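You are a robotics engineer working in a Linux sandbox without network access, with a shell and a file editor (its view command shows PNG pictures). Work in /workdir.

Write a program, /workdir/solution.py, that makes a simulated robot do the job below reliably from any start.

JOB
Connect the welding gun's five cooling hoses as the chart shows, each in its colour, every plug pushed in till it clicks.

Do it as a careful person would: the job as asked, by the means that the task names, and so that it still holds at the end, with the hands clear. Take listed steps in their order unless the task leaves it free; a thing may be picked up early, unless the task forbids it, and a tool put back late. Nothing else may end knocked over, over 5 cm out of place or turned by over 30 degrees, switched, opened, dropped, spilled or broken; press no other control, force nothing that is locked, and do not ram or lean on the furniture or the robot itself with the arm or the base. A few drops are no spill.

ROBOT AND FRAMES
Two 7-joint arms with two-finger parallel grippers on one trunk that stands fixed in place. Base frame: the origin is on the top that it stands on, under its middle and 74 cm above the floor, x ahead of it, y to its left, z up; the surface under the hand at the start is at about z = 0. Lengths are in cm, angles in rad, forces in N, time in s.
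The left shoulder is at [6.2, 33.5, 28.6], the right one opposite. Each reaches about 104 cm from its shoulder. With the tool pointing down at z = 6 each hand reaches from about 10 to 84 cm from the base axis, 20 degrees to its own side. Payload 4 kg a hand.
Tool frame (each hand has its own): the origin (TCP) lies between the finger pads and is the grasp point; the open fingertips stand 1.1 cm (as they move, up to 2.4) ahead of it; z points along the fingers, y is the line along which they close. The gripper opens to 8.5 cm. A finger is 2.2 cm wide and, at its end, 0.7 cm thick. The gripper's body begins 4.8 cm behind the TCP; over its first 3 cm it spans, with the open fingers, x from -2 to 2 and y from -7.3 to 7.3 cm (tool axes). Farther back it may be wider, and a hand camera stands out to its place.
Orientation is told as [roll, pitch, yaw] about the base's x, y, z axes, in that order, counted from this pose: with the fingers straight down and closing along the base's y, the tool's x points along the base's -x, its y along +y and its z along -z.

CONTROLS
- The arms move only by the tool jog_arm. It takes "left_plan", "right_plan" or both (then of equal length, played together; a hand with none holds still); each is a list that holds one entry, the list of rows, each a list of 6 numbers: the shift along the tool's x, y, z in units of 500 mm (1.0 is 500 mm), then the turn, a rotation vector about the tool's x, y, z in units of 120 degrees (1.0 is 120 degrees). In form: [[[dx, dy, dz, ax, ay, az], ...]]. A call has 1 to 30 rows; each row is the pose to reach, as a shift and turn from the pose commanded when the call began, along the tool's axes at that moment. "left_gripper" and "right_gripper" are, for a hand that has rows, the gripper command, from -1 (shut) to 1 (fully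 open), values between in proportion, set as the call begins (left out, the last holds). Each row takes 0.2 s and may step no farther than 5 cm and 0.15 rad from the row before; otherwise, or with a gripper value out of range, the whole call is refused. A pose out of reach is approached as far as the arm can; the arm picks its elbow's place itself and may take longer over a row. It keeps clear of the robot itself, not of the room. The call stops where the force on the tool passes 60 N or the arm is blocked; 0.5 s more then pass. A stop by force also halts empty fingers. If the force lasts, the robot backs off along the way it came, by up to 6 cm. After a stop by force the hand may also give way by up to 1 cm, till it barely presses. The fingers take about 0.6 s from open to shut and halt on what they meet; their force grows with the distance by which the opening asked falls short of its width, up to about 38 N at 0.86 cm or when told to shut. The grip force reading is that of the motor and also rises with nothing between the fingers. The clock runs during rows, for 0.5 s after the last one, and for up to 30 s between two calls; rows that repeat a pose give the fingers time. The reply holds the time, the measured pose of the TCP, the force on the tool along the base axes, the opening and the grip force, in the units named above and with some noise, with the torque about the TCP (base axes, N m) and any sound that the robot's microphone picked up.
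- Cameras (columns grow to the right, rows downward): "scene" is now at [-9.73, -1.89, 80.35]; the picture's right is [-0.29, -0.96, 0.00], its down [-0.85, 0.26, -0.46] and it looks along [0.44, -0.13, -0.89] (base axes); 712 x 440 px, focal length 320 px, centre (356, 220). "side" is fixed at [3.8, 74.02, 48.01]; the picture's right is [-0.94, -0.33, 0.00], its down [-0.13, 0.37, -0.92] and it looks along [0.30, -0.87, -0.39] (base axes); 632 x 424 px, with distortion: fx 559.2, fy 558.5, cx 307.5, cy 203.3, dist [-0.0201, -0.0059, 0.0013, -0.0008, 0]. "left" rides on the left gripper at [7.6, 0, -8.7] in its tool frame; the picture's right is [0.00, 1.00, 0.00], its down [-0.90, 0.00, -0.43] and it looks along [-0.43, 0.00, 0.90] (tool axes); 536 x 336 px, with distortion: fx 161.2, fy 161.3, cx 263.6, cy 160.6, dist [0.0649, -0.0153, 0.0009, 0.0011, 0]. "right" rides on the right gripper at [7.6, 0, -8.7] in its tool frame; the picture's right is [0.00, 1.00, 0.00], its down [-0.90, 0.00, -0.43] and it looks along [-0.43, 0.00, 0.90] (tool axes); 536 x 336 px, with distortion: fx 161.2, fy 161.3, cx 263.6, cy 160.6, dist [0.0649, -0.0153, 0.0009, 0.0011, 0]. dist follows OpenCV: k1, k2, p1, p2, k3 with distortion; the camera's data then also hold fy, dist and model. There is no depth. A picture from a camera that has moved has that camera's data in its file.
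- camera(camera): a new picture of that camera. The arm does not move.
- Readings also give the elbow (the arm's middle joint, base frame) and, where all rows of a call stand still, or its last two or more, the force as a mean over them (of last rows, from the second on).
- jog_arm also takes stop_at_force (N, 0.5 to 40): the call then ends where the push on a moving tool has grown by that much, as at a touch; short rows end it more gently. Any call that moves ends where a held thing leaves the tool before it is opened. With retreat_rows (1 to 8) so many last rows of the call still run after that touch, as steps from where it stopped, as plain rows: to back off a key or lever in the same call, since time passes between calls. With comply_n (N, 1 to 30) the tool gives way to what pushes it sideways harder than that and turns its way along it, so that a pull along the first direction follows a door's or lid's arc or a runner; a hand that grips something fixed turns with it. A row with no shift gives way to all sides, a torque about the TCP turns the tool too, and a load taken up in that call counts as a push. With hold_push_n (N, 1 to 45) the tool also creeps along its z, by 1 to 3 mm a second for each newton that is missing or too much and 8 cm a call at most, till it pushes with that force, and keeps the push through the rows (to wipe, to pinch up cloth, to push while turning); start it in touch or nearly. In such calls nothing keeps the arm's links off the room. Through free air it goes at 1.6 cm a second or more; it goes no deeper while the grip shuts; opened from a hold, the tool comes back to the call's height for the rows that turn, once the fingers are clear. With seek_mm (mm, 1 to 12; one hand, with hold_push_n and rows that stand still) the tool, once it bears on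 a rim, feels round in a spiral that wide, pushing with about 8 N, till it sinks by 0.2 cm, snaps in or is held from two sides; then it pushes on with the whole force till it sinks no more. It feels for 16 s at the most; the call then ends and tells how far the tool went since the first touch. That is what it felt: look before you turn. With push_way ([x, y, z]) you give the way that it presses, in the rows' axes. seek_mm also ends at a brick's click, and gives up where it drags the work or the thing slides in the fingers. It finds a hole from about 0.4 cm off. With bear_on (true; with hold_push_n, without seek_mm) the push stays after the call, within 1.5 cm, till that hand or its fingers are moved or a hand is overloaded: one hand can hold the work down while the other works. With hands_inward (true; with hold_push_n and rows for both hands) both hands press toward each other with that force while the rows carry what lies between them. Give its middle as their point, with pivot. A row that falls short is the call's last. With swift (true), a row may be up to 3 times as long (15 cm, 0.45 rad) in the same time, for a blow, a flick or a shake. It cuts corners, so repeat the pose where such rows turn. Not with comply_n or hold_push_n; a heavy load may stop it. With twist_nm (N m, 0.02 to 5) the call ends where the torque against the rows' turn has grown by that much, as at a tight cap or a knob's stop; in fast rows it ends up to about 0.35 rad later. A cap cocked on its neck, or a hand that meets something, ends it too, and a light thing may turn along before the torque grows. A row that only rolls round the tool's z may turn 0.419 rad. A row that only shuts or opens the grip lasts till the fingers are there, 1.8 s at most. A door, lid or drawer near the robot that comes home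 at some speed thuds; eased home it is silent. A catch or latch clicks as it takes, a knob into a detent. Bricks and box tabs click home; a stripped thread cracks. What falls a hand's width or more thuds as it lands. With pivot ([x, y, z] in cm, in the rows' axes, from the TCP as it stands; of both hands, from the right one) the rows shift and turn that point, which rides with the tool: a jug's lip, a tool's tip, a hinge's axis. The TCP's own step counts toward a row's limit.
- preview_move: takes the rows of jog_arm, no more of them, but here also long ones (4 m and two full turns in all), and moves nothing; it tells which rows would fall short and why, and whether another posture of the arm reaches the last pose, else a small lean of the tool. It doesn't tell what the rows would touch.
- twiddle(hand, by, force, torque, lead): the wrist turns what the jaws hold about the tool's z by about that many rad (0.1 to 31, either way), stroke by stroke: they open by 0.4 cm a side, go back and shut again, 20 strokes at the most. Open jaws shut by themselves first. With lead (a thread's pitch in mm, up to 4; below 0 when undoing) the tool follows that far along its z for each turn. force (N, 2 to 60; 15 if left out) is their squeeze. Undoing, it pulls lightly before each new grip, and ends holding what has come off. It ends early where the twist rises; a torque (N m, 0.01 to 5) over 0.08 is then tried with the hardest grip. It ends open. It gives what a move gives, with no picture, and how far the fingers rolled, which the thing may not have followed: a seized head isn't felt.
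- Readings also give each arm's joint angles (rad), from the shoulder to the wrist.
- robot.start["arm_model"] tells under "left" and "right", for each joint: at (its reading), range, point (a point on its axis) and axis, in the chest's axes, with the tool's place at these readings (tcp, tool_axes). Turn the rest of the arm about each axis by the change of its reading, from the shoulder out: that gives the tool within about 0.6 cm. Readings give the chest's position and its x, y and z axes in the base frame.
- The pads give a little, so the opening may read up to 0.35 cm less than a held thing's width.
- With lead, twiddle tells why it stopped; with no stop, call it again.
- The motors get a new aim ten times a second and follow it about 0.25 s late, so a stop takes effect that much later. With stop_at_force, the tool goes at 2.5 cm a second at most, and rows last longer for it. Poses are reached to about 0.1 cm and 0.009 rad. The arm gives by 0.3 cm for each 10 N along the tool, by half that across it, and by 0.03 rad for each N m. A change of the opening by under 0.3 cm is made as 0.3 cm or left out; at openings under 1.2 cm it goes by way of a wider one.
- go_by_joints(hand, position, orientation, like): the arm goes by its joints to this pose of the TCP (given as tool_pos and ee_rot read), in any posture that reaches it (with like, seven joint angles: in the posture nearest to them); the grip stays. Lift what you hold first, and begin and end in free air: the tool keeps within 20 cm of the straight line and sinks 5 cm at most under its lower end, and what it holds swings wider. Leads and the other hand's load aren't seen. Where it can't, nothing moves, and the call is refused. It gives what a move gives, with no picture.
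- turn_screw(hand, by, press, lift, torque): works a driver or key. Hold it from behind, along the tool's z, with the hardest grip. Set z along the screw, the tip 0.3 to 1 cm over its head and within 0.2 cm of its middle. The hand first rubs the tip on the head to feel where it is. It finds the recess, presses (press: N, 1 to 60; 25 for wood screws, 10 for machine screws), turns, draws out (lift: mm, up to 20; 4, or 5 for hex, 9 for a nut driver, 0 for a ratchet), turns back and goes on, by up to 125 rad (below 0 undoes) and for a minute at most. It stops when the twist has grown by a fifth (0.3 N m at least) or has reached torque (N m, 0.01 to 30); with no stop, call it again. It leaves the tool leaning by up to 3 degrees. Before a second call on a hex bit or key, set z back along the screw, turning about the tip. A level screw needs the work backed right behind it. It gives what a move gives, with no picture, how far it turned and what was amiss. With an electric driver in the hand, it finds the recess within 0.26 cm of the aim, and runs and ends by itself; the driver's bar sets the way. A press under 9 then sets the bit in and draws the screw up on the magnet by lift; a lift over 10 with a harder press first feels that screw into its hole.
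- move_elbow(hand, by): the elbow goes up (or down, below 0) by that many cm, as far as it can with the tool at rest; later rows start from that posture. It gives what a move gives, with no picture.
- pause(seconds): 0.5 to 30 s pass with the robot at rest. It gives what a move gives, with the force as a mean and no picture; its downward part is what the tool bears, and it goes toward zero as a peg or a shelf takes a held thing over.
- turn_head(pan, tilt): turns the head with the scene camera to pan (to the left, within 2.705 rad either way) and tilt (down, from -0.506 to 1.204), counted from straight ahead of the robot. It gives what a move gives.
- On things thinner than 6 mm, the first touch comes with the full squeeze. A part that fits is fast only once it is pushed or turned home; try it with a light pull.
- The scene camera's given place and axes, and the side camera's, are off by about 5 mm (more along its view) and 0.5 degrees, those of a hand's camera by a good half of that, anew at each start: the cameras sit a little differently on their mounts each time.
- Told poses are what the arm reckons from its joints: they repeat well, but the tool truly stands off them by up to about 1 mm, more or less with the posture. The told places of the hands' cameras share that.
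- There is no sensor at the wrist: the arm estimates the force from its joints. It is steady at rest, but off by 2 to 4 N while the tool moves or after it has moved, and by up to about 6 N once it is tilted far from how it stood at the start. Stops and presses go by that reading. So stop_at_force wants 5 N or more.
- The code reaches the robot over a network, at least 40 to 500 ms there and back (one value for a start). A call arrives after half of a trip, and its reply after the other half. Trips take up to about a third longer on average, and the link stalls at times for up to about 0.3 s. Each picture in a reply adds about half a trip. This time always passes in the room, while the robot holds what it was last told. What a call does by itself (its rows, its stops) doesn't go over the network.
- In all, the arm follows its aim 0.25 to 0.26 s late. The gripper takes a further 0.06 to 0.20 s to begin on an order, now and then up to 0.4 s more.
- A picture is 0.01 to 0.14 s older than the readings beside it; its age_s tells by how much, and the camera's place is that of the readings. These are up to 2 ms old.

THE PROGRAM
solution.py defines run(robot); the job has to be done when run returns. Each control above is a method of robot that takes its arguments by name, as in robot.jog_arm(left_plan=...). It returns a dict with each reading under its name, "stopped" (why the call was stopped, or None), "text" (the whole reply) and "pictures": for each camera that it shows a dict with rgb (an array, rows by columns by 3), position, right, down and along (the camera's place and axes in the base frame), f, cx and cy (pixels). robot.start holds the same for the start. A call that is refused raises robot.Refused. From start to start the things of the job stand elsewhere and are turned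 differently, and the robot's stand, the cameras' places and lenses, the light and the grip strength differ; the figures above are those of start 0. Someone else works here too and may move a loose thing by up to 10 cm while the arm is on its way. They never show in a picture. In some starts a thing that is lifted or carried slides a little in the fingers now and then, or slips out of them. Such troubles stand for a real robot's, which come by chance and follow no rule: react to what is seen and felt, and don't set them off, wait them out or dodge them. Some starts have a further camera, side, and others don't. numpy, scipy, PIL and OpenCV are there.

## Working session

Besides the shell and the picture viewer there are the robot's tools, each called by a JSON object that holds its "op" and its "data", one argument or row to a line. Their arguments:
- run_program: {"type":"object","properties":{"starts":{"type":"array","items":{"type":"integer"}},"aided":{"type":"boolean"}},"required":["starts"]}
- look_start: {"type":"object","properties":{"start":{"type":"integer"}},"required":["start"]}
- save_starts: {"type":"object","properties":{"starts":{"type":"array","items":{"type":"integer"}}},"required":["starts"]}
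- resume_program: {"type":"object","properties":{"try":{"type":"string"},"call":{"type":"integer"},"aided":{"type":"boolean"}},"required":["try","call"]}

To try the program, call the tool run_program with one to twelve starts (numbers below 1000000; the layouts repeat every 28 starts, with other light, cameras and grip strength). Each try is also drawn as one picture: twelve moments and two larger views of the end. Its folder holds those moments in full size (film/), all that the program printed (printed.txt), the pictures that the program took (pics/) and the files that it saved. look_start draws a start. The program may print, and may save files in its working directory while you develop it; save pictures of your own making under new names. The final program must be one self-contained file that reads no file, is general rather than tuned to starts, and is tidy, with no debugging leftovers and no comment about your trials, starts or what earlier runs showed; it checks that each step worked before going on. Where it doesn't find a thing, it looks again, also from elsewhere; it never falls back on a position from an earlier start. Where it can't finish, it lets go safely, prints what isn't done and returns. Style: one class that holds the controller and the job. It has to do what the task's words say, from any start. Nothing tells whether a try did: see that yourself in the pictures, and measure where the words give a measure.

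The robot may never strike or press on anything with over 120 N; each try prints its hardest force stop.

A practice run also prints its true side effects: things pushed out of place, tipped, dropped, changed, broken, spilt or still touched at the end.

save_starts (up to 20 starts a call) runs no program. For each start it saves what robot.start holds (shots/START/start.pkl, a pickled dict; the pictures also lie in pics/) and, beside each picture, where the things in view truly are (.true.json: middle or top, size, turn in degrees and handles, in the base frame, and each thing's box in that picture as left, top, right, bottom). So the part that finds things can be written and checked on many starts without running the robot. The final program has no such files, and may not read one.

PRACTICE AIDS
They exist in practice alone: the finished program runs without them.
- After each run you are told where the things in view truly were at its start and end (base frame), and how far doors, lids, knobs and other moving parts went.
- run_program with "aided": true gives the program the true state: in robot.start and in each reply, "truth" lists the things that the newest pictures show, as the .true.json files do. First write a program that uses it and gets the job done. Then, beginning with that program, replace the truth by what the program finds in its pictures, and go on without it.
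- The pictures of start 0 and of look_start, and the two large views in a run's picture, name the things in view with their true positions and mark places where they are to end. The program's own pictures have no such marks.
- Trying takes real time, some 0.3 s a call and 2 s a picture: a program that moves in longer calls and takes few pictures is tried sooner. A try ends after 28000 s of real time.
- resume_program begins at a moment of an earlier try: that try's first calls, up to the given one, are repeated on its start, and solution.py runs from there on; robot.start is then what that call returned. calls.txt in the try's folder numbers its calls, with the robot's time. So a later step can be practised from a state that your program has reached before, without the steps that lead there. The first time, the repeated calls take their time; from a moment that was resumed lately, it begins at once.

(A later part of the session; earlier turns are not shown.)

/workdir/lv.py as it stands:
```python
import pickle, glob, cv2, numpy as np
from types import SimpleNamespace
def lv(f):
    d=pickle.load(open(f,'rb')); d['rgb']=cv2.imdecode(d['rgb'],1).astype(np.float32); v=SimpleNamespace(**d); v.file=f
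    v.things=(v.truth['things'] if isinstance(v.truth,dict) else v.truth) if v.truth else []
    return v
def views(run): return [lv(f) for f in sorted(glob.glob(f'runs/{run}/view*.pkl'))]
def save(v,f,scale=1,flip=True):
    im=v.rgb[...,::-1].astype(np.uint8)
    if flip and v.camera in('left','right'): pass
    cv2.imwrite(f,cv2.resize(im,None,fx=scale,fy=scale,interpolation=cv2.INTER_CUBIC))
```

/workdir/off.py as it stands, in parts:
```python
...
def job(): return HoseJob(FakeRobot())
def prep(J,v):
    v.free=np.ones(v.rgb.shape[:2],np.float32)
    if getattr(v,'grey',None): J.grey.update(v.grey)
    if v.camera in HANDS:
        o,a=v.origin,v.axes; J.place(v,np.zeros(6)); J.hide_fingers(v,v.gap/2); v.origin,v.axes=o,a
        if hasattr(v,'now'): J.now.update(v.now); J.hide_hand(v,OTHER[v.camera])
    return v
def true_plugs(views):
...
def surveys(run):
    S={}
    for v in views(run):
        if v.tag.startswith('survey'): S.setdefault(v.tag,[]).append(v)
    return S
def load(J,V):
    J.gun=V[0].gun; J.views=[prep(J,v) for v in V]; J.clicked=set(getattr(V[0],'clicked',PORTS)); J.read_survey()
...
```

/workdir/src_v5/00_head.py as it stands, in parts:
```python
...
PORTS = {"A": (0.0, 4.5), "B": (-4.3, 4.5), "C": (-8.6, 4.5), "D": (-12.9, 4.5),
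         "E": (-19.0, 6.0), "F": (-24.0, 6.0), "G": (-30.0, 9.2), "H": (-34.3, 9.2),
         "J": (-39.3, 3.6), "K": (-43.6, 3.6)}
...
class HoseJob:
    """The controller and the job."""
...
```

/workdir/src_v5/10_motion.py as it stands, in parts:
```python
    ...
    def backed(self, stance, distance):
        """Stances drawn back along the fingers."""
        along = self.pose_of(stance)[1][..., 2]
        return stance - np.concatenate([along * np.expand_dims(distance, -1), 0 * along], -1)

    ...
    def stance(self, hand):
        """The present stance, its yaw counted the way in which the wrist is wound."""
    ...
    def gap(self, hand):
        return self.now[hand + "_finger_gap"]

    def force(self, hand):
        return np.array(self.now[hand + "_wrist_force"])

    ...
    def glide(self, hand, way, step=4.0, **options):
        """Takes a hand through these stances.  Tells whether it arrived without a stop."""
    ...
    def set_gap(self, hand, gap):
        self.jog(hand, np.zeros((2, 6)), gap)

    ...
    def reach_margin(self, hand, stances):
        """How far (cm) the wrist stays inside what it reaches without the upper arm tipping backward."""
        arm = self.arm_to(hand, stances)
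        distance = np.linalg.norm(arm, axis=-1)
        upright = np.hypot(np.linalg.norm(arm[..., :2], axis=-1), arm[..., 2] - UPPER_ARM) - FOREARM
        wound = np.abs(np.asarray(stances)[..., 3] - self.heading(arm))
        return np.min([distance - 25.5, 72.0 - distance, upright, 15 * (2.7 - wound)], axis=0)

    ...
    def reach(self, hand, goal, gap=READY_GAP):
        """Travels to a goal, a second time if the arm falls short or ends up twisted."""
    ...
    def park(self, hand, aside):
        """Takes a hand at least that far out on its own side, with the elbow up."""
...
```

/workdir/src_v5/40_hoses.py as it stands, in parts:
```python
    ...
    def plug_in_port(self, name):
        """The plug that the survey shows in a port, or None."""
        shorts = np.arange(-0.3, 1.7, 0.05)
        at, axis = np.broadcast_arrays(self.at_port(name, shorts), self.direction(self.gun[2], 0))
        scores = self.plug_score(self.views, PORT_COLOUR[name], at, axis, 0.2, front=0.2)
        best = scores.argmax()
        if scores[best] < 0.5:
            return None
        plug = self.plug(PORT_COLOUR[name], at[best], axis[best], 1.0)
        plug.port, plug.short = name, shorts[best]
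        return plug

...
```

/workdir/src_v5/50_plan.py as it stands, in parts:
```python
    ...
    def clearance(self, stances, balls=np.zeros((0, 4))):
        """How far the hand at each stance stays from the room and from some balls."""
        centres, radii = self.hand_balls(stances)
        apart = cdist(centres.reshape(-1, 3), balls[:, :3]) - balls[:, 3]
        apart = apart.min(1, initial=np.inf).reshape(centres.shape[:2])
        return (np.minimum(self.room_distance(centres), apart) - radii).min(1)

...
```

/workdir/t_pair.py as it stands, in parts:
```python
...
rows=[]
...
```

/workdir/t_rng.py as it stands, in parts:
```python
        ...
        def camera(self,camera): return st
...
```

```bash
cd /workdir; grep -B7 -A3 'push B True' runs/016_start65/log.txt | cut -c1-200; grep -B7 -A3 'push D True' runs/016_start60/log.txt | cut -c1-200;  grep -B7 -A3 'push K True' runs/016_start69/log.txt | cut -c1-200; sed -n 503,516p runs/012_start9/log.txt | cut -c1-200; ls runs/016_start65 | grep -v view
```

```text
  496.4 l n=1 st [44.56, 9.21, 4.01, -0.0, 0.1, -0.01] F [0.4, -0.6, 0.4] gap 1.55 q [0.5, 0.6, -0.2, 1.9, 0.3, 0.5, -0.9] 
  498.2 l n=6 st [45.74, 9.16, 4.07, -0.0, 0.1, -0.01] F [-7.6, -0.1, 4.1] gap 1.55 q [0.4, 0.6, -0.2, 1.9, 0.3, 0.6, -0.8] 
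  499.6 l n=4 st [46.34, 9.17, 4.1, -0.01, 0.09, -0.01] F [-14.4, -1.8, 4.0] gap 1.55 q [0.4, 0.7, -0.2, 1.8, 0.3, 0.6, -0.8] 
  500.6 l n=2 st [46.6, 9.17, 4.09, -0.0, 0.1, -0.0] F [-10.8, -1.9, -1.4] gap 1.55 q [0.4, 0.7, -0.2, 1.8, 0.3, 0.6, -0.8] 
  501.6 l n=2 st [46.84, 9.15, 4.05, 0.0, 0.1, -0.01] F [-18.8, 0.5, 4.7] gap 1.55 q [0.4, 0.7, -0.2, 1.8, 0.3, 0.6, -0.8]  heard: snap
  502.8 l n=3 st [46.83, 9.16, 4.07, -0.0, 0.09, -0.01] F [-6.6, -1.8, -2.2] gap 1.55 q [0.4, 0.7, -0.2, 1.8, 0.3, 0.6, -0.8] 
  503.6 l n=1 st [46.84, 9.16, 4.07, -0.0, 0.1, -0.01] F [-3.6, -1.4, -2.2] gap 1.55 q [0.4, 0.7, -0.2, 1.8, 0.3, 0.6, -0.8] 
push B True True
  505.2 l n=2 st [46.84, 9.16, 4.06, -0.0, 0.09, -0.01] F [-0.4, -0.3, 0.0] gap 2.44 q [0.4, 0.7, -0.2, 1.8, 0.3, 0.6, -0.8] 
  506.8 l n=5 st [46.45, 9.15, 17.2, -0.0, 0.1, -0.01] F [0.0, -0.3, -0.7] gap 2.44 q [0.4, 0.4, -0.2, 1.7, 0.2, 0.9, -0.7] 
  509.2 l n=9 st [34.97, 32.01, 22.04, 0.5, -0.05, 0.03] F [-0.2, -0.7, 0.7] gap 2.44 q [-0.0, 0.1, -0.0, 2.0, 0.0, 1.1, -0.5] 
  438.2 l n=6 st [46.36, -4.35, 4.2, -0.01, 0.25, 0.0] F [-8.1, -1.1, 0.6] gap 1.6 q [0.6, 0.8, -0.4, 1.7, 0.7, 0.7, -1.4] 
  439.6 l n=4 st [46.87, -4.35, 4.14, -0.0, 0.25, 0.0] F [-15.2, -1.2, 2.2] gap 1.6 q [0.6, 0.8, -0.4, 1.6, 0.7, 0.7, -1.4] 
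  440.6 l n=2 st [46.95, -4.35, 4.12, -0.01, 0.25, 0.0] F [-21.1, 0.3, 2.4] gap 1.6 q [0.6, 0.8, -0.4, 1.6, 0.7, 0.7, -1.4] 
  441.5 l n=2 st [47.03, -4.37, 4.13, -0.01, 0.25, 0.0] F [-25.0, -1.0, 1.1] gap 1.6 q [0.6, 0.8, -0.4, 1.6, 0.7, 0.7, -1.4] 
  442.5 l n=2 st [47.52, -4.35, 4.15, -0.01, 0.26, 0.0] F [-23.2, 1.5, 1.2] gap 1.6 q [0.6, 0.8, -0.4, 1.6, 0.7, 0.7, -1.4]  heard: snap
  443.7 l n=3 st [47.51, -4.35, 4.14, -0.01, 0.26, -0.0] F [-9.2, -3.8, -4.2] gap 1.6 q [0.6, 0.8, -0.4, 1.6, 0.7, 0.7, -1.4] 
  444.6 l n=2 st [47.5, -4.34, 4.17, -0.01, 0.24, 0.0] F [-4.1, -4.5, -4.2] gap 1.6 q [0.6, 0.8, -0.4, 1.6, 0.7, 0.7, -1.4] 
push D True True
  446.4 l n=2 st [47.5, -4.35, 4.16, -0.0, 0.24, 0.0] F [-0.3, -1.8, -1.0] gap 2.44 q [0.6, 0.8, -0.4, 1.6, 0.7, 0.7, -1.4] 
  448.2 l n=5 st [46.46, -4.15, 17.31, -0.0, 0.26, 0.0] F [-0.7, -1.1, -1.1] gap 2.44 q [0.6, 0.6, -0.5, 1.5, 0.6, 1.0, -1.2] 
  451.1 l n=12 st [35.01, 31.97, 21.86, 0.5, -0.05, 0.02] F [0.4, -1.9, -1.7] gap 2.44 q [-0.3, 0.1, -0.3, 2.0, 0.0, 1.1, -0.6] 
  651.7 r n=1 st [44.64, -30.02, 3.11, 0.0, 0.07, -0.01] F [0.3, 0.9, 0.6] gap 1.55 q [0.2, 0.6, 0.1, 2.1, -0.1, 0.4, 0.0] 
  653.6 r n=6 st [45.74, -30.07, 3.2, 0.0, 0.06, -0.01] F [-7.5, -0.2, 3.1] gap 1.55 q [0.2, 0.6, 0.1, 2.1, -0.1, 0.4, 0.0] 
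  655.0 r n=4 st [46.34, -30.06, 3.2, 0.0, 0.06, -0.0] F [-14.6, 0.7, 5.7] gap 1.55 q [0.1, 0.6, 0.1, 2.1, -0.1, 0.5, 0.0] 
  656.0 r n=2 st [46.34, -30.07, 3.22, 0.0, 0.05, -0.01] F [-19.2, 0.9, 3.4] gap 1.55 q [0.2, 0.6, 0.1, 2.0, -0.1, 0.5, 0.0] 
  657.1 r n=2 st [46.85, -30.06, 3.16, 0.0, 0.06, -0.01] F [-16.0, -0.1, -0.2] gap 1.55 q [0.2, 0.6, 0.1, 2.0, -0.1, 0.5, 0.0]  heard: snap
  658.1 r n=2 st [46.85, -30.06, 3.16, 0.0, 0.07, -0.0] F [-6.8, 0.5, -3.6] gap 1.55 q [0.1, 0.6, 0.1, 2.0, -0.1, 0.5, 0.0] 
  659.0 r n=1 st [46.85, -30.07, 3.17, 0.01, 0.06, -0.0] F [-4.6, 1.6, -1.0] gap 1.55 q [0.1, 0.6, 0.1, 2.0, -0.1, 0.5, 0.0] 
push K True True
  660.7 r n=2 st [46.86, -30.07, 3.17, 0.0, 0.06, -0.0] F [0.4, 0.4, -0.5] gap 2.44 q [0.1, 0.6, 0.1, 2.0, -0.1, 0.5, 0.0] 
  662.3 r n=5 st [46.67, -30.07, 17.13, 0.01, 0.07, -0.0] F [0.5, 0.5, -0.3] gap 2.44 q [0.2, 0.3, 0.1, 1.9, -0.0, 0.9, -0.0] 
  664.4 r n=7 st [35.07, -38.95, 22.05, -0.5, -0.02, -0.0] F [1.3, 0.8, 1.0] gap 2.44 q [0.1, 0.1, 0.3, 2.0, -0.0, 1.1, -0.3] 
  1116.2 r n=7 st [38.08, -42.86, 21.64, -0.74, 0.01, 0.07] F [0.4, 2.4, -0.9] gap 2.43 q [0.2, 0.1, 0.6, 2.0, -0.2, 1.0, -0.2] 
  1119.1 r n=11 st [33.7, -34.94, 20.28, -1.59, 0.3, -0.13] F [-1.1, 2.8, 0.9] gap 2.43 q [0.7, 0.2, 0.5, 2.0, 0.2, 1.1, -1.8] 
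  1122.2 r n=12 st [22.97, -0.42, 22.81, -1.09, 0.08, 0.0] F [-0.2, 1.5, -0.6] gap 2.43 q [1.3, 0.2, 0.2, 1.8, 0.0, 1.2, -2.2] 
== survey16 t=1122 view207 B K r0.93[-23.5, -51.1, 1.0] r0.91[-49.5, -21.8, 1.0] C D E J F G
PLAN connectH right [ -1.57 -43.6    3.03] [-0.   0.3  0. ] cost 0.3 2.4 1.6 
  1130.3 r n=13 st [44.71, -30.14, 10.82, 0.0, 0.3, -0.0] F [-0.6, 1.0, -1.1] gap 2.43 q [0.1, 0.3, -0.0, 2.3, 0.2, 0.3, -0.2] 
aim view 216 moved [0. 0. 0.] err [-0.08 -0.    0.  ] cost 0.3
  1131.7 r n=4 st [46.32, -30.1, 4.94, -0.0, 0.3, -0.0] F [-0.6, 1.1, -0.7] gap 2.43 q [0.1, 0.5, 0.0, 2.3, 0.2, 0.1, -0.3] 
  1133.0 r n=3 st [46.87, -30.1, 2.99, -0.0, 0.31, 0.0] F [-1.1, 0.7, -1.3] gap 2.43 q [0.1, 0.5, 0.0, 2.3, 0.2, 0.0, -0.3] {'stop_at_force': 8}
  1134.4 r n=2 st [46.89, -30.06, 2.97, 0.0, 0.31, 0.0] F [-1.5, 2.4, -1.5] gap 1.57 q [0.1, 0.5, 0.0, 2.3, 0.2, 0.0, -0.3] 
  1136.3 r n=7 st [44.38, -30.11, 3.07, -0.01, 0.31, 0.0] F [-0.5, 1.2, -1.5] gap 1.57 q [0.2, 0.5, 0.1, 2.4, 0.2, -0.0, -0.3]  heard: pop
  1137.3 r n=2 st [44.39, -30.09, 5.58, -0.01, 0.31, 0.0] F [-1.4, 1.7, -1.4] gap 1.57 q [0.1, 0.4, 0.0, 2.4, 0.2, 0.1, -0.3] 
  1142.2 r n=22 st [38.92, -20.83, 11.94, 0.0, 0.3, -0.0] F [-1.0, 1.8, -1.6] gap 1.57 q [0.4, 0.2, -0.1, 2.3, 0.5, 0.4, -0.9] 
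  1146.1 l n=12 st [30.07, -11.17, 12.52, -0.0, 0.3, -0.35] F [-1.7, 0.2, -2.2] gap 2.43 q [1.3, 0.4, 0.2, 2.1, 0.2, 0.2, -1.4] 
calls.txt
film
film.png
log.txt
pics
printed.txt
solution.py
```

```bash
cd /workdir; grep -n ' 50[0-3]\.' runs/016_start65/calls.txt | cut -c1-120; head -3 runs/016_start65/calls.txt | cut -c1-150; cat > solution.py <<'E'
import numpy as np
def run(robot):
    def show(r):
        t=robot.camera(camera='left')['truth']; t=t['things'] if isinstance(t,dict) else t
        print(r['left_tool_pos'],r['left_wrist_force'],r.get('heard'),[x['centre'] for x in t if x['name']=='red hose plug' and x['centre'][0]>45])
    show(robot.start)
    for d in (0.4,0.3,-0.6,-0.5,-0.2,-0.2,-0.2,-0.2,-0.2):
        row=np.array([d*np.cos(0.1),0,d*np.sin(0.1),0,0,0])/50
        show(robot.jog_arm(left_plan=[[(row/2).tolist(),row.tolist()]]))
E
```

```text
284:284 500.6 s jog_arm
285:285 501.6 s jog_arm
286:286 502.8 s jog_arm
287:287 503.6 s jog_arm
1 0.1 s camera
2 5.2 s jog_arm
3 9.6 s jog_arm
```

{"op": "resume_program", "data": {
  "try": "016_start65",
  "call": 285,
  "aided": true
}}

```text
start 65: the program ran to its end; ended at 512 s after 19 calls; force stops 0; side effects: hose red2 a is still touched; picture: runs/017_start65/film.png
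truly, at the start (base frame, cm): blue cooling hose middle [31.6, -1.7, 0.7]; blue hose plug middle [37.1, 21.6, 0.8], turned 173.0 degrees; blue hose plug middle [23.4, -24.1, 0.8], turned -29.0 degrees; blue cooling hose middle [37.6, -10.5, 1.0]; blue hose plug middle [31.9, 12.4, 0.9], turned -160.0 degrees; blue hose plug middle [35.9, -33.8, 0.8], turned -14.0 degrees; yellow cooling hose middle [41.4, -3.6, 0.5]; yellow hose plug middle [42.2, 13.8, 0.8], turned -5.0 degrees; yellow hose plug middle [40.3, -21.0, 0.8], turned 179.0 degrees; red cooling hose middle [27.5, -20.0, 0.9]; red hose plug middle [19.7, 8.4, 0.8], turned 20.0 degrees; red hose plug middle [34.1, -48.6, 0.9], turned 171.0 degrees; red cooling hose middle [31.9, -7.0, 0.6]; red hose plug middle [29.4, 21.7, 0.8], turned 8.0 degrees; red hose plug middle [26.3, -35.2, 0.9], turned 87.0 degrees
truly, at the end (base frame, cm): blue cooling hose middle [30.7, -1.6, 0.6]; blue hose plug middle [37.8, 21.3, 0.8], turned -15.0 degrees; blue hose plug middle [24.1, -24.6, 0.8], turned 160.0 degrees; blue cooling hose middle [36.5, -12.6, 2.4]; blue hose plug middle [47.5, 0.6, 4.5], turned 91.0 degrees; blue hose plug middle [47.5, -25.8, 3.6], turned 87.0 degrees; yellow cooling hose middle [38.0, -13.6, 6.9]; yellow hose plug middle [47.5, -10.5, 6.0], turned -95.0 degrees; yellow hose plug middle [47.5, -16.5, 9.2], turned 90.0 degrees; red cooling hose middle [27.6, -20.0, 0.7]; red hose plug middle [20.3, 8.5, 0.9], turned -170.0 degrees; red hose plug middle [34.7, -48.5, 0.8], turned 15.0 degrees; red cooling hose middle [31.5, -8.2, 1.4]; red hose plug middle [47.5, 9.2, 4.5], turned -178.0 degrees; red hose plug middle [30.9, -36.0, 0.9], turned 22.0 degrees; wiper caddy middle [41.5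, 39.0, 3.0], turned -90.0 degrees
[46.6, 9.18, 6.45] [-18.8, 0.5, 4.7] snap [[47.5, 9.2, 4.5]]
[46.62, 9.17, 6.46] [-26.2, 0.9, 7.6] None [[47.5, 9.2, 4.5]]
[46.65, 9.17, 6.45] [-28.5, 0.8, 8.5] None [[47.5, 9.2, 4.5]]
[46.64, 9.18, 6.44] [-20.2, -0.6, 5.3] None [[47.5, 9.2, 4.5]]
[46.62, 9.18, 6.42] [-10.7, -1.8, 1.6] None [[47.5, 9.2, 4.5]]
[46.61, 9.18, 6.41] [-6.0, -2.4, -1.7] None [[47.5, 9.2, 4.5]]
[46.61, 9.18, 6.41] [-4.2, -1.8, -2.3] None [[47.5, 9.2, 4.5]]
[46.6, 9.18, 6.4] [-1.5, -1.1, -5.2] None [[47.5, 9.2, 4.5]]
[46.6, 9.17, 6.38] [2.4, -1.9, -7.5] None [[47.5, 9.2, 4.5]]
[46.58, 9.17, 6.38] [5.9, -2.1, -8.8] None [[47.5, 9.2, 4.5]]
```

```bash
cd /workdir; sed -i 's/for d in (0.4,0.3,-0.6,-0.5,-0.2,-0.2,-0.2,-0.2,-0.2)/for d in (-0.5,-0.2,-0.2,-0.15,-0.1,-0.1,-0.1,-0.1,-0.1,-0.1,-0.1,-0.1,-0.1,-0.1,-0.1)/' solution.py
```

```text
(no output)
```

{"op": "resume_program", "data": {
  "try": "016_start65",
  "call": 285,
  "aided": true
}}

```text
start 65: the program ran to its end; ended at 519 s after 31 calls; force stops 0; side effects: hose red2 a is still touched; picture: runs/018_start65/film.png
truly, at the start (base frame, cm): blue cooling hose middle [31.6, -1.7, 0.7]; blue hose plug middle [37.1, 21.6, 0.8], turned 173.0 degrees; blue hose plug middle [23.4, -24.1, 0.8], turned -29.0 degrees; blue cooling hose middle [37.6, -10.5, 1.0]; blue hose plug middle [31.9, 12.4, 0.9], turned -160.0 degrees; blue hose plug middle [35.9, -33.8, 0.8], turned -14.0 degrees; yellow cooling hose middle [41.4, -3.6, 0.5]; yellow hose plug middle [42.2, 13.8, 0.8], turned -5.0 degrees; yellow hose plug middle [40.3, -21.0, 0.8], turned 179.0 degrees; red cooling hose middle [27.5, -20.0, 0.9]; red hose plug middle [19.7, 8.4, 0.8], turned 20.0 degrees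; red hose plug middle [34.1, -48.6, 0.9], turned 171.0 degrees; red cooling hose middle [31.9, -7.0, 0.6]; red hose plug middle [29.4, 21.7, 0.8], turned 8.0 degrees; red hose plug middle [26.3, -35.2, 0.9], turned 87.0 degrees
truly, at the end (base frame, cm): blue cooling hose middle [30.7, -1.6, 0.6]; blue hose plug middle [37.8, 21.3, 0.8], turned -15.0 degrees; blue hose plug middle [24.1, -24.6, 0.8], turned 161.0 degrees; blue cooling hose middle [36.5, -12.6, 2.4]; blue hose plug middle [47.5, 0.6, 4.5], turned 91.0 degrees; blue hose plug middle [47.5, -25.8, 3.6], turned 87.0 degrees; yellow cooling hose middle [38.0, -13.6, 6.9]; yellow hose plug middle [47.5, -10.5, 6.0], turned -95.0 degrees; red cooling hose middle [27.5, -20.0, 0.7]; red hose plug middle [20.4, 8.5, 0.9], turned -169.0 degrees; red hose plug middle [34.8, -48.5, 0.8], turned 14.0 degrees; red cooling hose middle [31.1, -8.2, 1.4]; red hose plug middle [46.7, 9.2, 4.5], turned -169.0 degrees; red hose plug middle [30.9, -35.9, 0.9], turned 25.0 degrees; wiper caddy middle [41.5, 39.0, 3.0], turned -90.0 degrees
[46.6, 9.18, 6.45] [-18.8, 0.5, 4.7] snap [[47.5, 9.2, 4.5]]
[46.58, 9.17, 6.44] [-10.5, -0.3, 1.9] None [[47.5, 9.2, 4.5]]
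[46.57, 9.17, 6.43] [-7.5, -1.4, 0.5] None [[47.5, 9.2, 4.5]]
[46.56, 9.17, 6.42] [-3.9, -1.1, -0.6] None [[47.5, 9.2, 4.5]]
[46.56, 9.17, 6.42] [-2.9, -0.3, -2.1] None [[47.5, 9.2, 4.5]]
[46.55, 9.17, 6.41] [-0.5, -0.9, -3.3] None [[47.5, 9.2, 4.5]]
[46.55, 9.18, 6.41] [2.0, -1.8, -4.2] None [[47.5, 9.2, 4.5]]
[46.54, 9.19, 6.39] [4.2, -1.4, -4.7] None [[47.5, 9.2, 4.5]]
[46.53, 9.19, 6.39] [5.6, -2.0, -5.3] None [[47.5, 9.2, 4.5]]
[46.53, 9.19, 6.39] [7.7, -1.6, -6.1] None [[47.5, 9.2, 4.5]]
[46.52, 9.19, 6.38] [9.4, -2.2, -6.6] None [[47.5, 9.2, 4.5]]
[46.5, 9.19, 6.38] [10.8, -2.8, -7.4] None [[47.5, 9.2, 4.4]]
[46.48, 9.18, 6.39] [11.1, -1.7, -6.9] None [[47.4, 9.2, 4.4]]
[46.38, 9.18, 6.38] [11.7, -1.7, -6.3] None [[47.3, 9.2, 4.4]]
[46.21, 9.19, 6.39] [11.1, -2.0, -5.9] None [[47.2, 9.2, 4.4]]
[46.15, 9.17, 6.4] [7.3, -1.9, -1.7] None [[46.8, 9.2, 4.5]]
```

```bash
cd /workdir; sed -n 286,296p runs/016_start65/calls.txt; cat > solution.py <<'E'
import numpy as np
def run(robot):
    def show(r):
        t=robot.camera(camera='left')['truth']; t=t['things'] if isinstance(t,dict) else t
        print(r['left_tool_pos'],r['left_wrist_force'],r.get('heard'),[x for x in t if x['name']=='red hose plug' and x['centre'][0]>45])
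    show(robot.start)
    show(robot.jog_arm(left_plan=[[[0]*6]*2],left_gripper=2.4/4.25-1))
    show(robot.jog_arm(left_plan=[[[0,0,-0.05,0,0,0],[0,0,-0.1,0,0,0]]]))
    for k in range(3): show(robot.pause(seconds=10))
E
python - <<'E'
from off import *
for n in (96,97,98,99,100,101,102,110,140,200):
    d=pickle.load(open(f'runs/016_start65/view{n:03d}.pkl','rb')); T=d['truth']; T=T['things'] if isinstance(T,dict) else T
    print(n,d['tag'],d['time'],[t for t in T if t['name']=='red hose plug' and t['centre'][0]>45 and abs(t['centre'][1]-9.2)<1])
E
```

```text
286 502.8 s jog_arm
287 503.6 s jog_arm
288 505.2 s jog_arm
289 506.8 s jog_arm
290 509.2 s jog_arm
291 512.2 s jog_arm
292 512.2 s camera
293 515.5 s jog_arm
294 515.5 s camera
295 518.7 s jog_arm
296 518.8 s camera
96 survey6 527.9 [{'name': 'red hose plug', 'centre': [47.5, 9.2, 4.5], 'size': [1.6, 1.6, 5.2], 'yaw': -97.0, 'tilt': 90, 'foot_top_z': [3.7, 5.3]}]
97 survey6 529.9 [{'name': 'red hose plug', 'centre': [47.5, 9.2, 4.5], 'size': [1.6, 1.6, 5.2], 'yaw': -97.0, 'tilt': 90, 'foot_top_z': [3.7, 5.3]}]
98 survey6 532.8 [{'name': 'red hose plug', 'centre': [47.5, 9.2, 4.5], 'size': [1.6, 1.6, 5.2], 'yaw': -97.0, 'tilt': 90, 'foot_top_z': [3.7, 5.3]}]
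99 survey6 535.3 [{'name': 'red hose plug', 'centre': [47.5, 9.2, 4.5], 'size': [1.6, 1.6, 5.2], 'yaw': -97.0, 'tilt': 90, 'foot_top_z': [3.7, 5.3]}]
100 survey6 538.3 [{'name': 'red hose plug', 'centre': [47.5, 9.2, 4.5], 'size': [1.6, 1.6, 5.2], 'yaw': -97.0, 'tilt': 90, 'foot_top_z': [3.7, 5.3]}]
101 survey7 568.9 [{'name': 'red hose plug', 'centre': [47.3, 9.2, 4.5], 'size': [1.6, 1.6, 5.2], 'yaw': -102.0, 'tilt': 91, 'foot_top_z': [3.6, 5.4]}]
102 survey7 571.6 [{'name': 'red hose plug', 'centre': [47.3, 9.2, 4.5], 'size': [1.6, 1.6, 5.2], 'yaw': -102.0, 'tilt': 91, 'foot_top_z': [3.6, 5.4]}]
110 survey7 595.5 [{'name': 'red hose plug', 'centre': [47.3, 9.2, 4.5], 'size': [1.6, 1.6, 5.2], 'yaw': -102.0, 'tilt': 91, 'foot_top_z': [3.6, 5.4]}]
140 survey10 759.2 [{'name': 'red hose plug', 'centre': [47.3, 9.2, 4.5], 'size': [1.6, 1.6, 5.2], 'yaw': -92.0, 'tilt': 90, 'foot_top_z': [3.7, 5.3]}]
200 connectH 1124.1 [{'name': 'red hose plug', 'centre': [47.3, 9.2, 4.5], 'size': [1.6, 1.6, 5.2], 'yaw': -108.0, 'tilt': 91, 'foot_top_z': [3.6, 5.3]}]
```

{"op": "resume_program", "data": {
  "try": "016_start65",
  "call": 287,
  "aided": true
}}

```text
start 65: the program ran to its end; ended at 539 s after 11 calls; force stops 0; side effects: none; picture: runs/019_start65/film.png
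truly, at the start (base frame, cm): blue cooling hose middle [31.6, -1.7, 0.7]; blue hose plug middle [37.1, 21.6, 0.8], turned 173.0 degrees; blue hose plug middle [23.4, -24.1, 0.8], turned -29.0 degrees; blue cooling hose middle [37.6, -10.5, 1.0]; blue hose plug middle [31.9, 12.4, 0.9], turned -160.0 degrees; blue hose plug middle [35.9, -33.8, 0.8], turned -14.0 degrees; yellow cooling hose middle [41.4, -3.6, 0.5]; yellow hose plug middle [42.2, 13.8, 0.8], turned -5.0 degrees; yellow hose plug middle [40.3, -21.0, 0.8], turned 179.0 degrees; red cooling hose middle [27.5, -20.0, 0.9]; red hose plug middle [19.7, 8.4, 0.8], turned 20.0 degrees; red hose plug middle [34.1, -48.6, 0.9], turned 171.0 degrees; red cooling hose middle [31.9, -7.0, 0.6]; red hose plug middle [29.4, 21.7, 0.8], turned 8.0 degrees; red hose plug middle [26.3, -35.2, 0.9], turned 87.0 degrees
truly, at the end (base frame, cm): blue cooling hose middle [30.7, -1.6, 0.6]; blue hose plug middle [37.8, 21.3, 0.8], turned -15.0 degrees; blue hose plug middle [24.1, -24.6, 0.8], turned 160.0 degrees; blue cooling hose middle [36.5, -12.6, 2.4]; blue hose plug middle [47.5, 0.6, 4.5], turned 91.0 degrees; blue hose plug middle [47.5, -25.8, 3.6], turned 87.0 degrees; yellow cooling hose middle [38.0, -13.6, 6.9]; yellow hose plug middle [47.5, -10.5, 6.0], turned -95.0 degrees; red cooling hose middle [27.6, -20.0, 0.7]; red hose plug middle [20.3, 8.5, 0.9], turned -170.0 degrees; red hose plug middle [34.7, -48.5, 0.8], turned 15.0 degrees; red cooling hose middle [31.5, -8.2, 1.5]; red hose plug middle [47.5, 9.2, 4.5], turned -97.0 degrees; red hose plug middle [30.9, -36.0, 0.9], turned 23.0 degrees; wiper caddy middle [41.5, 39.0, 3.0], turned -90.0 degrees
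[46.6, 9.17, 6.47] [-3.6, -1.4, -2.2] None [{'name': 'red hose plug', 'centre': [47.5, 9.2, 4.5], 'size': [1.6, 1.6, 5.2], 'yaw': -101.0, 'tilt': 90, 'foot_top_z': [3.7, 5.3]}]
[46.6, 9.17, 6.46] [-0.2, -0.6, 0.0] None [{'name': 'red hose plug', 'centre': [47.5, 9.2, 4.5], 'size': [1.6, 1.6, 5.2], 'yaw': -97.0, 'tilt': 90, 'foot_top_z': [3.7, 5.3]}]
[46.26, 9.24, 11.6] [0.2, -0.7, -0.3] None [{'name': 'red hose plug', 'centre': [47.5, 9.2, 4.5], 'size': [1.6, 1.6, 5.2], 'yaw': -97.0, 'tilt': 90, 'foot_top_z': [3.7, 5.3]}]
[46.26, 9.24, 11.61] [0.4, -0.4, 0.0] None [{'name': 'red hose plug', 'centre': [47.5, 9.2, 4.5], 'size': [1.6, 1.6, 5.2], 'yaw': -97.0, 'tilt': 90, 'foot_top_z': [3.7, 5.3]}]
[46.26, 9.24, 11.61] [0.5, -0.4, -0.2] None [{'name': 'red hose plug', 'centre': [47.5, 9.2, 4.5], 'size': [1.6, 1.6, 5.2], 'yaw': -97.0, 'tilt': 90, 'foot_top_z': [3.7, 5.3]}]
[46.26, 9.24, 11.61] [0.6, -0.5, -0.1] None [{'name': 'red hose plug', 'centre': [47.5, 9.2, 4.5], 'size': [1.6, 1.6, 5.2], 'yaw': -97.0, 'tilt': 90, 'foot_top_z': [3.7, 5.3]}]
```

```bash
cd /workdir; cat > t_short.py <<'E'
from off import *
import off
E=[]
for run in sys.argv[1:]:
    S=surveys(run); rows={}
    for tag,V in S.items():
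        J=job(); J.gun=V[0].gun; J.views=[prep(J,v) for v in V]; T=true_plugs(J.views); g=np.round((J.gun[:2]-3.5)/5)*5+3.5
        for n,(y,z) in PORTS.items():
            t=[t for t in T if abs(t.centre[1]-g[1]-y)<0.4 and abs(t.centre[2]-z)<0.4 and t.centre[0]-g[0]>-3.5]
            if t:
                p=J.plug_in_port(n); s=g[0]-1-t[0].centre[0]
                rows.setdefault(n,[]).append('%d%s'%(round(p.short*100) if p else 999,'' if abs(s)<0.04 else '(%d)'%round(s*100)))
    print(run,'gun err %.2f %.2f'%(J.gun[0]-g[0],J.gun[2]*44))
    for n in rows: print('  ',n,*rows[n])
E
sed -i 's/shorts = np.arange(-0.3, 1.7, 0.05)/shorts = np.arange(-0.3, 1.7, 0.03)/' src/40_hoses.py
(python t_short.py 016_start65 016_start69 > a.txt &) ; python t_short.py 016_start60 016_start67; sleep 3; cat a.txt
cat > solution.py <<'E'
import numpy as np
def run(robot):
    def go(d):
        row=np.array([d*np.cos(0.1),0,d*np.sin(0.1),0,0,0])/50
        r=robot.jog_arm(left_plan=[[(row/2).tolist(),row.tolist()]]); return r
    def show(r):
        t=robot.camera(camera='left')['truth']; t=t['things'] if isinstance(t,dict) else t
        return r['left_tool_pos'][0],r['left_wrist_force'][0],r.get('heard'),[x['centre'][0] for x in t if x['name']=='red hose plug' and x['centre'][0]>45]
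    go(-1.1)
    for lim in (46.4,46.3,46.15,45.9,45.5):
        h=[]
        for k in range(25):
            r=go(-0.08); h.append(r.get('heard'))
            if r['left_tool_pos'][0]<lim: break
        print('out',show(r),[x for x in h if x])
        for k in range(25):
            r=go(0.2)
            if r.get('heard'): print('   heard',show(r))
            if r['left_wrist_force'][0]<-22: break
        print('in ',show(r)); go(-1.2)
E
```

```text
016_start60 gun err 0.04 0.00
   F 6 3 6 3 3 3 3 3 6 6 6 6 6 6
   G 0 3 3 6 0 3 3 3 6 3 0 0
   J -3 -3 -6 -9 -6 -6 -3 -3 -9 -9 -9
   D 3(10) 6(10) 3(10) 6(10) 6(10) 6(10) 6(10) 6(10) 9(10) 6(10)
   K 0 0 0 0 3 3 -6 -6 -3
   B 3 6 6 6 6 3 6 6
   C 0 3 0 0 0 -3 0
   E 0 -3 -3
   A 6 6
   H -3
016_start67 gun err 0.01 -0.04
   F -6 -6 -6 -3 -6 0 0 3 0 0 -3 3 3 -3 -3 0 3
   G 3 3 3 3 6 3 3 3 0 3 0 3
   D -9 -9 -9 -9 -9 -6 -9 -9 -9 -9 -9
   J -6 -6 -6 -6 -3 -3 -6 -6 -12 -6
   B -6 -6 -6 -6 -6 -6 -6 -6 -6
   K 0 0 -3 3 -3 0 0 3
   C 42(50) -6 -6 -9 -6 -6 -6
   E -9 -9 -9 -9 -9
   A -6 -6 -6 -6
   H 51(60) 0
016_start65 gun err -0.00 -0.01
   F 3 6 6 3 6 6 3 6 6 6 3 6 6 3 6 9
   G 6 6 3 6 9 6 6 6 12 6 9 9 6 6 6
   J -3 -3 -3 -3 -3 -6 -6 -3 -6 -3 -3 -3 -9 -3
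   D -3 -3 -6 -6 -3 -6 -3 -3 -3 -3 -3 -3
   B 0 18(20) 15(20) 15(20) 15(20) 15(20) 18(20) 18(20) 18(20) 18(20) 18(20)
   K 0 0 0 0 0 3
   C 0 -3 -3 -3 -3
   E -6 -3 -3
   H -3 0
   A 0
016_start69 gun err -0.02 0.03
   G 9 9 9 9 9 6 6 9 6 6 6 6 6 6 9
   F 6 6 9 9 6 6 9 6 6 6 6 6 6 9
   D 3 3 3 0 0 0 3 12(10) 9(10) 9(10) 9(10) 9(10) 9(10)
   J 0 -3 -3 0 -3 -3 -3 -3 -3 -3 -3 0
   K 6 12(10) 15(10) 15(10) 12(10) 12(10) 15(10) 12(10) 15(10) 9(10) 9(10)
   C 0 0 0 0 3
   E 0 0 -3 0
   A 0 0 3
   H 3 6
   B 3
```

{"op": "resume_program", "data": {
  "try": "016_start65",
  "call": 285,
  "aided": true
}}

```text
start 65: the program ran to its end; ended at 627 s after 136 calls; force stops 0; side effects: hose red2 a is still touched; picture: runs/020_start65/film.png
truly, at the start (base frame, cm): blue cooling hose middle [31.6, -1.7, 0.7]; blue hose plug middle [37.1, 21.6, 0.8], turned 173.0 degrees; blue hose plug middle [23.4, -24.1, 0.8], turned -29.0 degrees; blue cooling hose middle [37.6, -10.5, 1.0]; blue hose plug middle [31.9, 12.4, 0.9], turned -160.0 degrees; blue hose plug middle [35.9, -33.8, 0.8], turned -14.0 degrees; yellow cooling hose middle [41.4, -3.6, 0.5]; yellow hose plug middle [42.2, 13.8, 0.8], turned -5.0 degrees; yellow hose plug middle [40.3, -21.0, 0.8], turned 179.0 degrees; red cooling hose middle [27.5, -20.0, 0.9]; red hose plug middle [19.7, 8.4, 0.8], turned 20.0 degrees; red hose plug middle [34.1, -48.6, 0.9], turned 171.0 degrees; red cooling hose middle [31.9, -7.0, 0.6]; red hose plug middle [29.4, 21.7, 0.8], turned 8.0 degrees; red hose plug middle [26.3, -35.2, 0.9], turned 87.0 degrees
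truly, at the end (base frame, cm): blue cooling hose middle [30.7, -1.6, 0.6]; blue hose plug middle [37.8, 21.3, 0.8], turned -15.0 degrees; blue hose plug middle [24.1, -24.6, 0.8], turned 161.0 degrees; blue cooling hose middle [36.5, -12.6, 2.4]; blue hose plug middle [47.5, 0.6, 4.5], turned 91.0 degrees; blue hose plug middle [47.5, -25.8, 3.6], turned 87.0 degrees; yellow cooling hose middle [38.0, -13.6, 6.9]; yellow hose plug middle [47.5, -10.5, 6.0], turned -95.0 degrees; red cooling hose middle [27.5, -20.0, 0.7]; red hose plug middle [20.4, 8.5, 0.9], turned -169.0 degrees; red hose plug middle [34.8, -48.5, 0.8], turned 14.0 degrees; red cooling hose middle [31.3, -8.2, 1.5]; red hose plug middle [47.1, 9.2, 4.5], turned 37.0 degrees; red hose plug middle [30.9, -35.9, 0.9], turned 25.0 degrees; wiper caddy middle [41.5, 39.0, 3.0], turned -90.0 degrees
out (46.36, 8.6, None, [47.3]) []
in  (46.62, -24.2, None, [47.5])
out (46.28, 8.4, None, [47.2]) []
in  (46.62, -22.5, None, [47.5])
out (45.81, 3.4, None, [46.7]) []
in  (46.65, -23.8, None, [47.5])
out (45.8, 4.2, None, [46.7]) []
in  (46.62, -23.8, None, [47.5])
out (45.33, -0.1, 'pop', [46.2]) ['pop']
in  (46.23, -24.0, None, [47.1])
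```

```bash
cd /workdir; cat > exp.py <<'E'

np.set_printoptions(precision=2,suppress=True,linewidth=200)
def run(robot):
    J=HoseJob(robot); J.gun=np.array([38.5,8.5,0]); 
    def show(tag,hand):
        t=robot.camera(camera=hand)['truth']; t=t['things'] if isinstance(t,dict) else t
        print(tag,J.stance(hand),J.force(hand),J.gap(hand),J.now['stopped'] and J.now['stopped'][:60],[x['centre'] for x in t if x['name']=='yellow hose plug'])
    hand='left'; J.park('right',55)
    at=np.array([36.8,5.4,0.8]); st=J.backed(np.r_[at,0,0.3,0],0.5)
    print(J.clearance(st))
    J.reach(hand,J.backed(st,8),3.7); J.glide(hand,[J.backed(st,2)],step=2,stop_at_force=12); show('above',hand)
    J.glide(hand,[st],step=0.7,stop_at_force=8); show('down',hand)
    J.set_gap(hand,0); show('shut',hand)
    J.glide(hand,[J.backed(st,2.5)],step=1.3); show('lift',hand)
    J.glide(hand,[st+[-8,0,3,0.4,0,0]],step=2); show('moved',hand)
    J.glide(hand,[st+[-8,-2,9,0.8,0,0]],step=2); show('high',hand)
    J.glide(hand,[st+[-4.5,-0.5,2,0.3,0,0]],step=2); J.glide(hand,[st+[-4.5,-0.5,0.1,0.3,0,0]],step=0.7,stop_at_force=8); J.set_gap(hand,3.7); J.glide(hand,[J.backed(J.stance(hand),14)]); show('laid',hand)
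    at=np.array([36.7,-28.6,0.8]); t=0.55
    st=np.r_[at+[0.3+0.7*np.cos(t),0,0.8+0.7*np.sin(t)],-np.pi/2,0,t]
    J.park('right',65); print(J.reach_margin(hand,st),J.clearance(st))
    J.reach(hand,J.backed(st,8),0); J.glide(hand,[J.backed(st,0.5)],step=2,stop_at_force=12); show('above',hand)
    low=np.r_[st[0]-0.3,st[1],0.1+0.7*np.sin(t),st[3:]]
    J.glide(hand,[st,low],step=0.5,stop_at_force=12); show('down',hand)
    for d in (1,2,4):
        J.glide(hand,[low-[d,0,0,0,0,0.05*d]],step=0.7,stop_at_force=12); show('raked %d'%d,hand)
    J.glide(hand,[J.stance(hand)+[0.5,0,14,0,0,0]]); show('up',hand)
E
cat src/*.py exp.py > solution.py
```

```text
(no output)
```

{"op": "run_program", "data": {
  "starts": [66],
  "aided": true
}}

```text
start 66: the program ran to its end; ended at 63 s after 34 calls; force stops 0; side effects: none; picture: runs/021_start66/film.png
truly, at the start (base frame, cm): blue cooling hose middle [19.1, -13.0, 0.4]; blue hose plug middle [18.5, 10.9, 0.8], turned -175.0 degrees; blue hose plug middle [20.1, -36.9, 0.8], turned 1.0 degrees; blue cooling hose middle [25.8, -14.1, 0.4]; blue hose plug middle [24.9, 9.8, 0.8], turned -179.0 degrees; blue hose plug middle [27.7, -37.9, 0.8], turned 7.0 degrees; yellow cooling hose middle [37.1, -11.6, 0.5]; yellow hose plug middle [36.8, 5.8, 0.8], turned 169.0 degrees; yellow hose plug middle [36.7, -29.0, 0.8], turned 172.0 degrees; red cooling hose middle [14.8, -15.7, 0.4]; red hose plug middle [10.8, 13.4, 0.8], turned 8.0 degrees; red hose plug middle [18.2, -45.0, 0.8], turned 8.0 degrees; red cooling hose middle [31.9, -10.9, 0.4]; red hose plug middle [30.7, 18.4, 0.8], turned 5.0 degrees; red hose plug middle [32.0, -40.3, 0.8], turned 2.0 degrees
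truly, at the end (base frame, cm): blue cooling hose middle [19.1, -13.0, 0.4]; blue hose plug middle [18.5, 10.9, 0.8], turned -175.0 degrees; blue hose plug middle [20.1, -36.9, 0.8], turned 1.0 degrees; blue cooling hose middle [25.8, -14.1, 0.4]; blue hose plug middle [24.9, 9.8, 0.8], turned -179.0 degrees; blue hose plug middle [27.7, -37.9, 0.8], turned 7.0 degrees; yellow cooling hose middle [36.9, -13.6, 0.5]; yellow hose plug middle [37.1, 3.8, 0.8], turned 178.0 degrees; yellow hose plug middle [36.6, -31.0, 0.8], turned 2.0 degrees; red cooling hose middle [14.8, -15.7, 0.4]; red hose plug middle [10.8, 13.4, 0.8], turned 8.0 degrees; red hose plug middle [18.2, -45.0, 0.8], turned 8.0 degrees; red cooling hose middle [31.9, -10.9, 0.4]; red hose plug middle [30.7, 18.5, 0.8], turned 3.0 degrees; red hose plug middle [32.0, -40.3, 0.8], turned 2.0 degrees
[1.22]
above [36.01  5.34  3.12 -0.    0.3   0.  ] [-2.   0.6  1.6] 3.75 None [[36.8, 5.8, 0.8], [36.7, -29.0, 0.8]]
down [36.67  5.41  1.33  0.    0.3   0.  ] [-1.4  0.4  0.2] 3.75 None [[36.8, 5.8, 0.8], [36.7, -29.0, 0.8]]
shut [36.66  5.41  1.34 -0.    0.3   0.  ] [-0.5  0.5  0.4] 0.0 None [[37.1, 3.8, 0.8], [36.7, -31.0, 0.8]]
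lift [35.92  5.37  3.7   0.    0.3  -0.  ] [0.2 0.7 1.3] 0.0 None [[37.1, 3.8, 0.8], [36.7, -31.0, 0.8]]
moved [28.6   5.42  4.26  0.4   0.3  -0.  ] [-1.9  0.4 -0.3] 0.0 None [[37.1, 3.8, 0.8], [36.7, -31.0, 0.8]]
high [28.71  3.36 10.27  0.8   0.3   0.  ] [-1.7  0.5 -0.3] 0.0 None [[37.1, 3.8, 0.8], [36.7, -31.0, 0.8]]
laid [28.09  3.7  14.73  0.3   0.3  -0.  ] [-1.8  0.9  1.4] 3.67 None [[37.1, 3.8, 0.8], [36.7, -31.0, 0.8]]
8.47200472862869 [-0.62]
above [ 37.27 -28.52   2.34  -1.58  -0.01   0.55] [-1.1  2.   1.7] 0.0 None [[37.1, 3.8, 0.8], [36.7, -31.0, 0.8]]
down [ 37.7  -28.64   1.58  -1.55   0.01   0.55] [-0.9  2.3  3.5] 0.0 stopped in row 6 (left hand): the force on the tool changed  [[37.1, 3.8, 0.8], [36.6, -31.0, 0.8]]
raked 1 [ 36.92 -28.64   1.77  -1.57   0.     0.52] [-1.3  2.1  3.3] 0.0 stopped in row 3 (left hand): the force on the tool changed  [[36.7, 3.8, 0.8], [36.2, -31.0, 0.8]]
raked 2 [ 36.44 -28.62   1.72  -1.57   0.     0.5 ] [-1.3  1.5  0.3] 0.0 stopped in row 4 (left hand): the force on the tool changed  [[37.1, 3.8, 0.8], [36.6, -31.0, 0.8]]
raked 4 [ 33.22 -28.63   0.54  -1.57  -0.     0.35] [-0.6  1.   1. ] 0.0 None [[37.1, 3.8, 0.8], [36.6, -31.0, 0.8]]
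up [ 33.81 -28.48  14.53  -1.57  -0.     0.35] [-1.7 -0.5  0.2] 0.0 None [[37.1, 3.8, 0.8], [36.6, -31.0, 0.8]]
```

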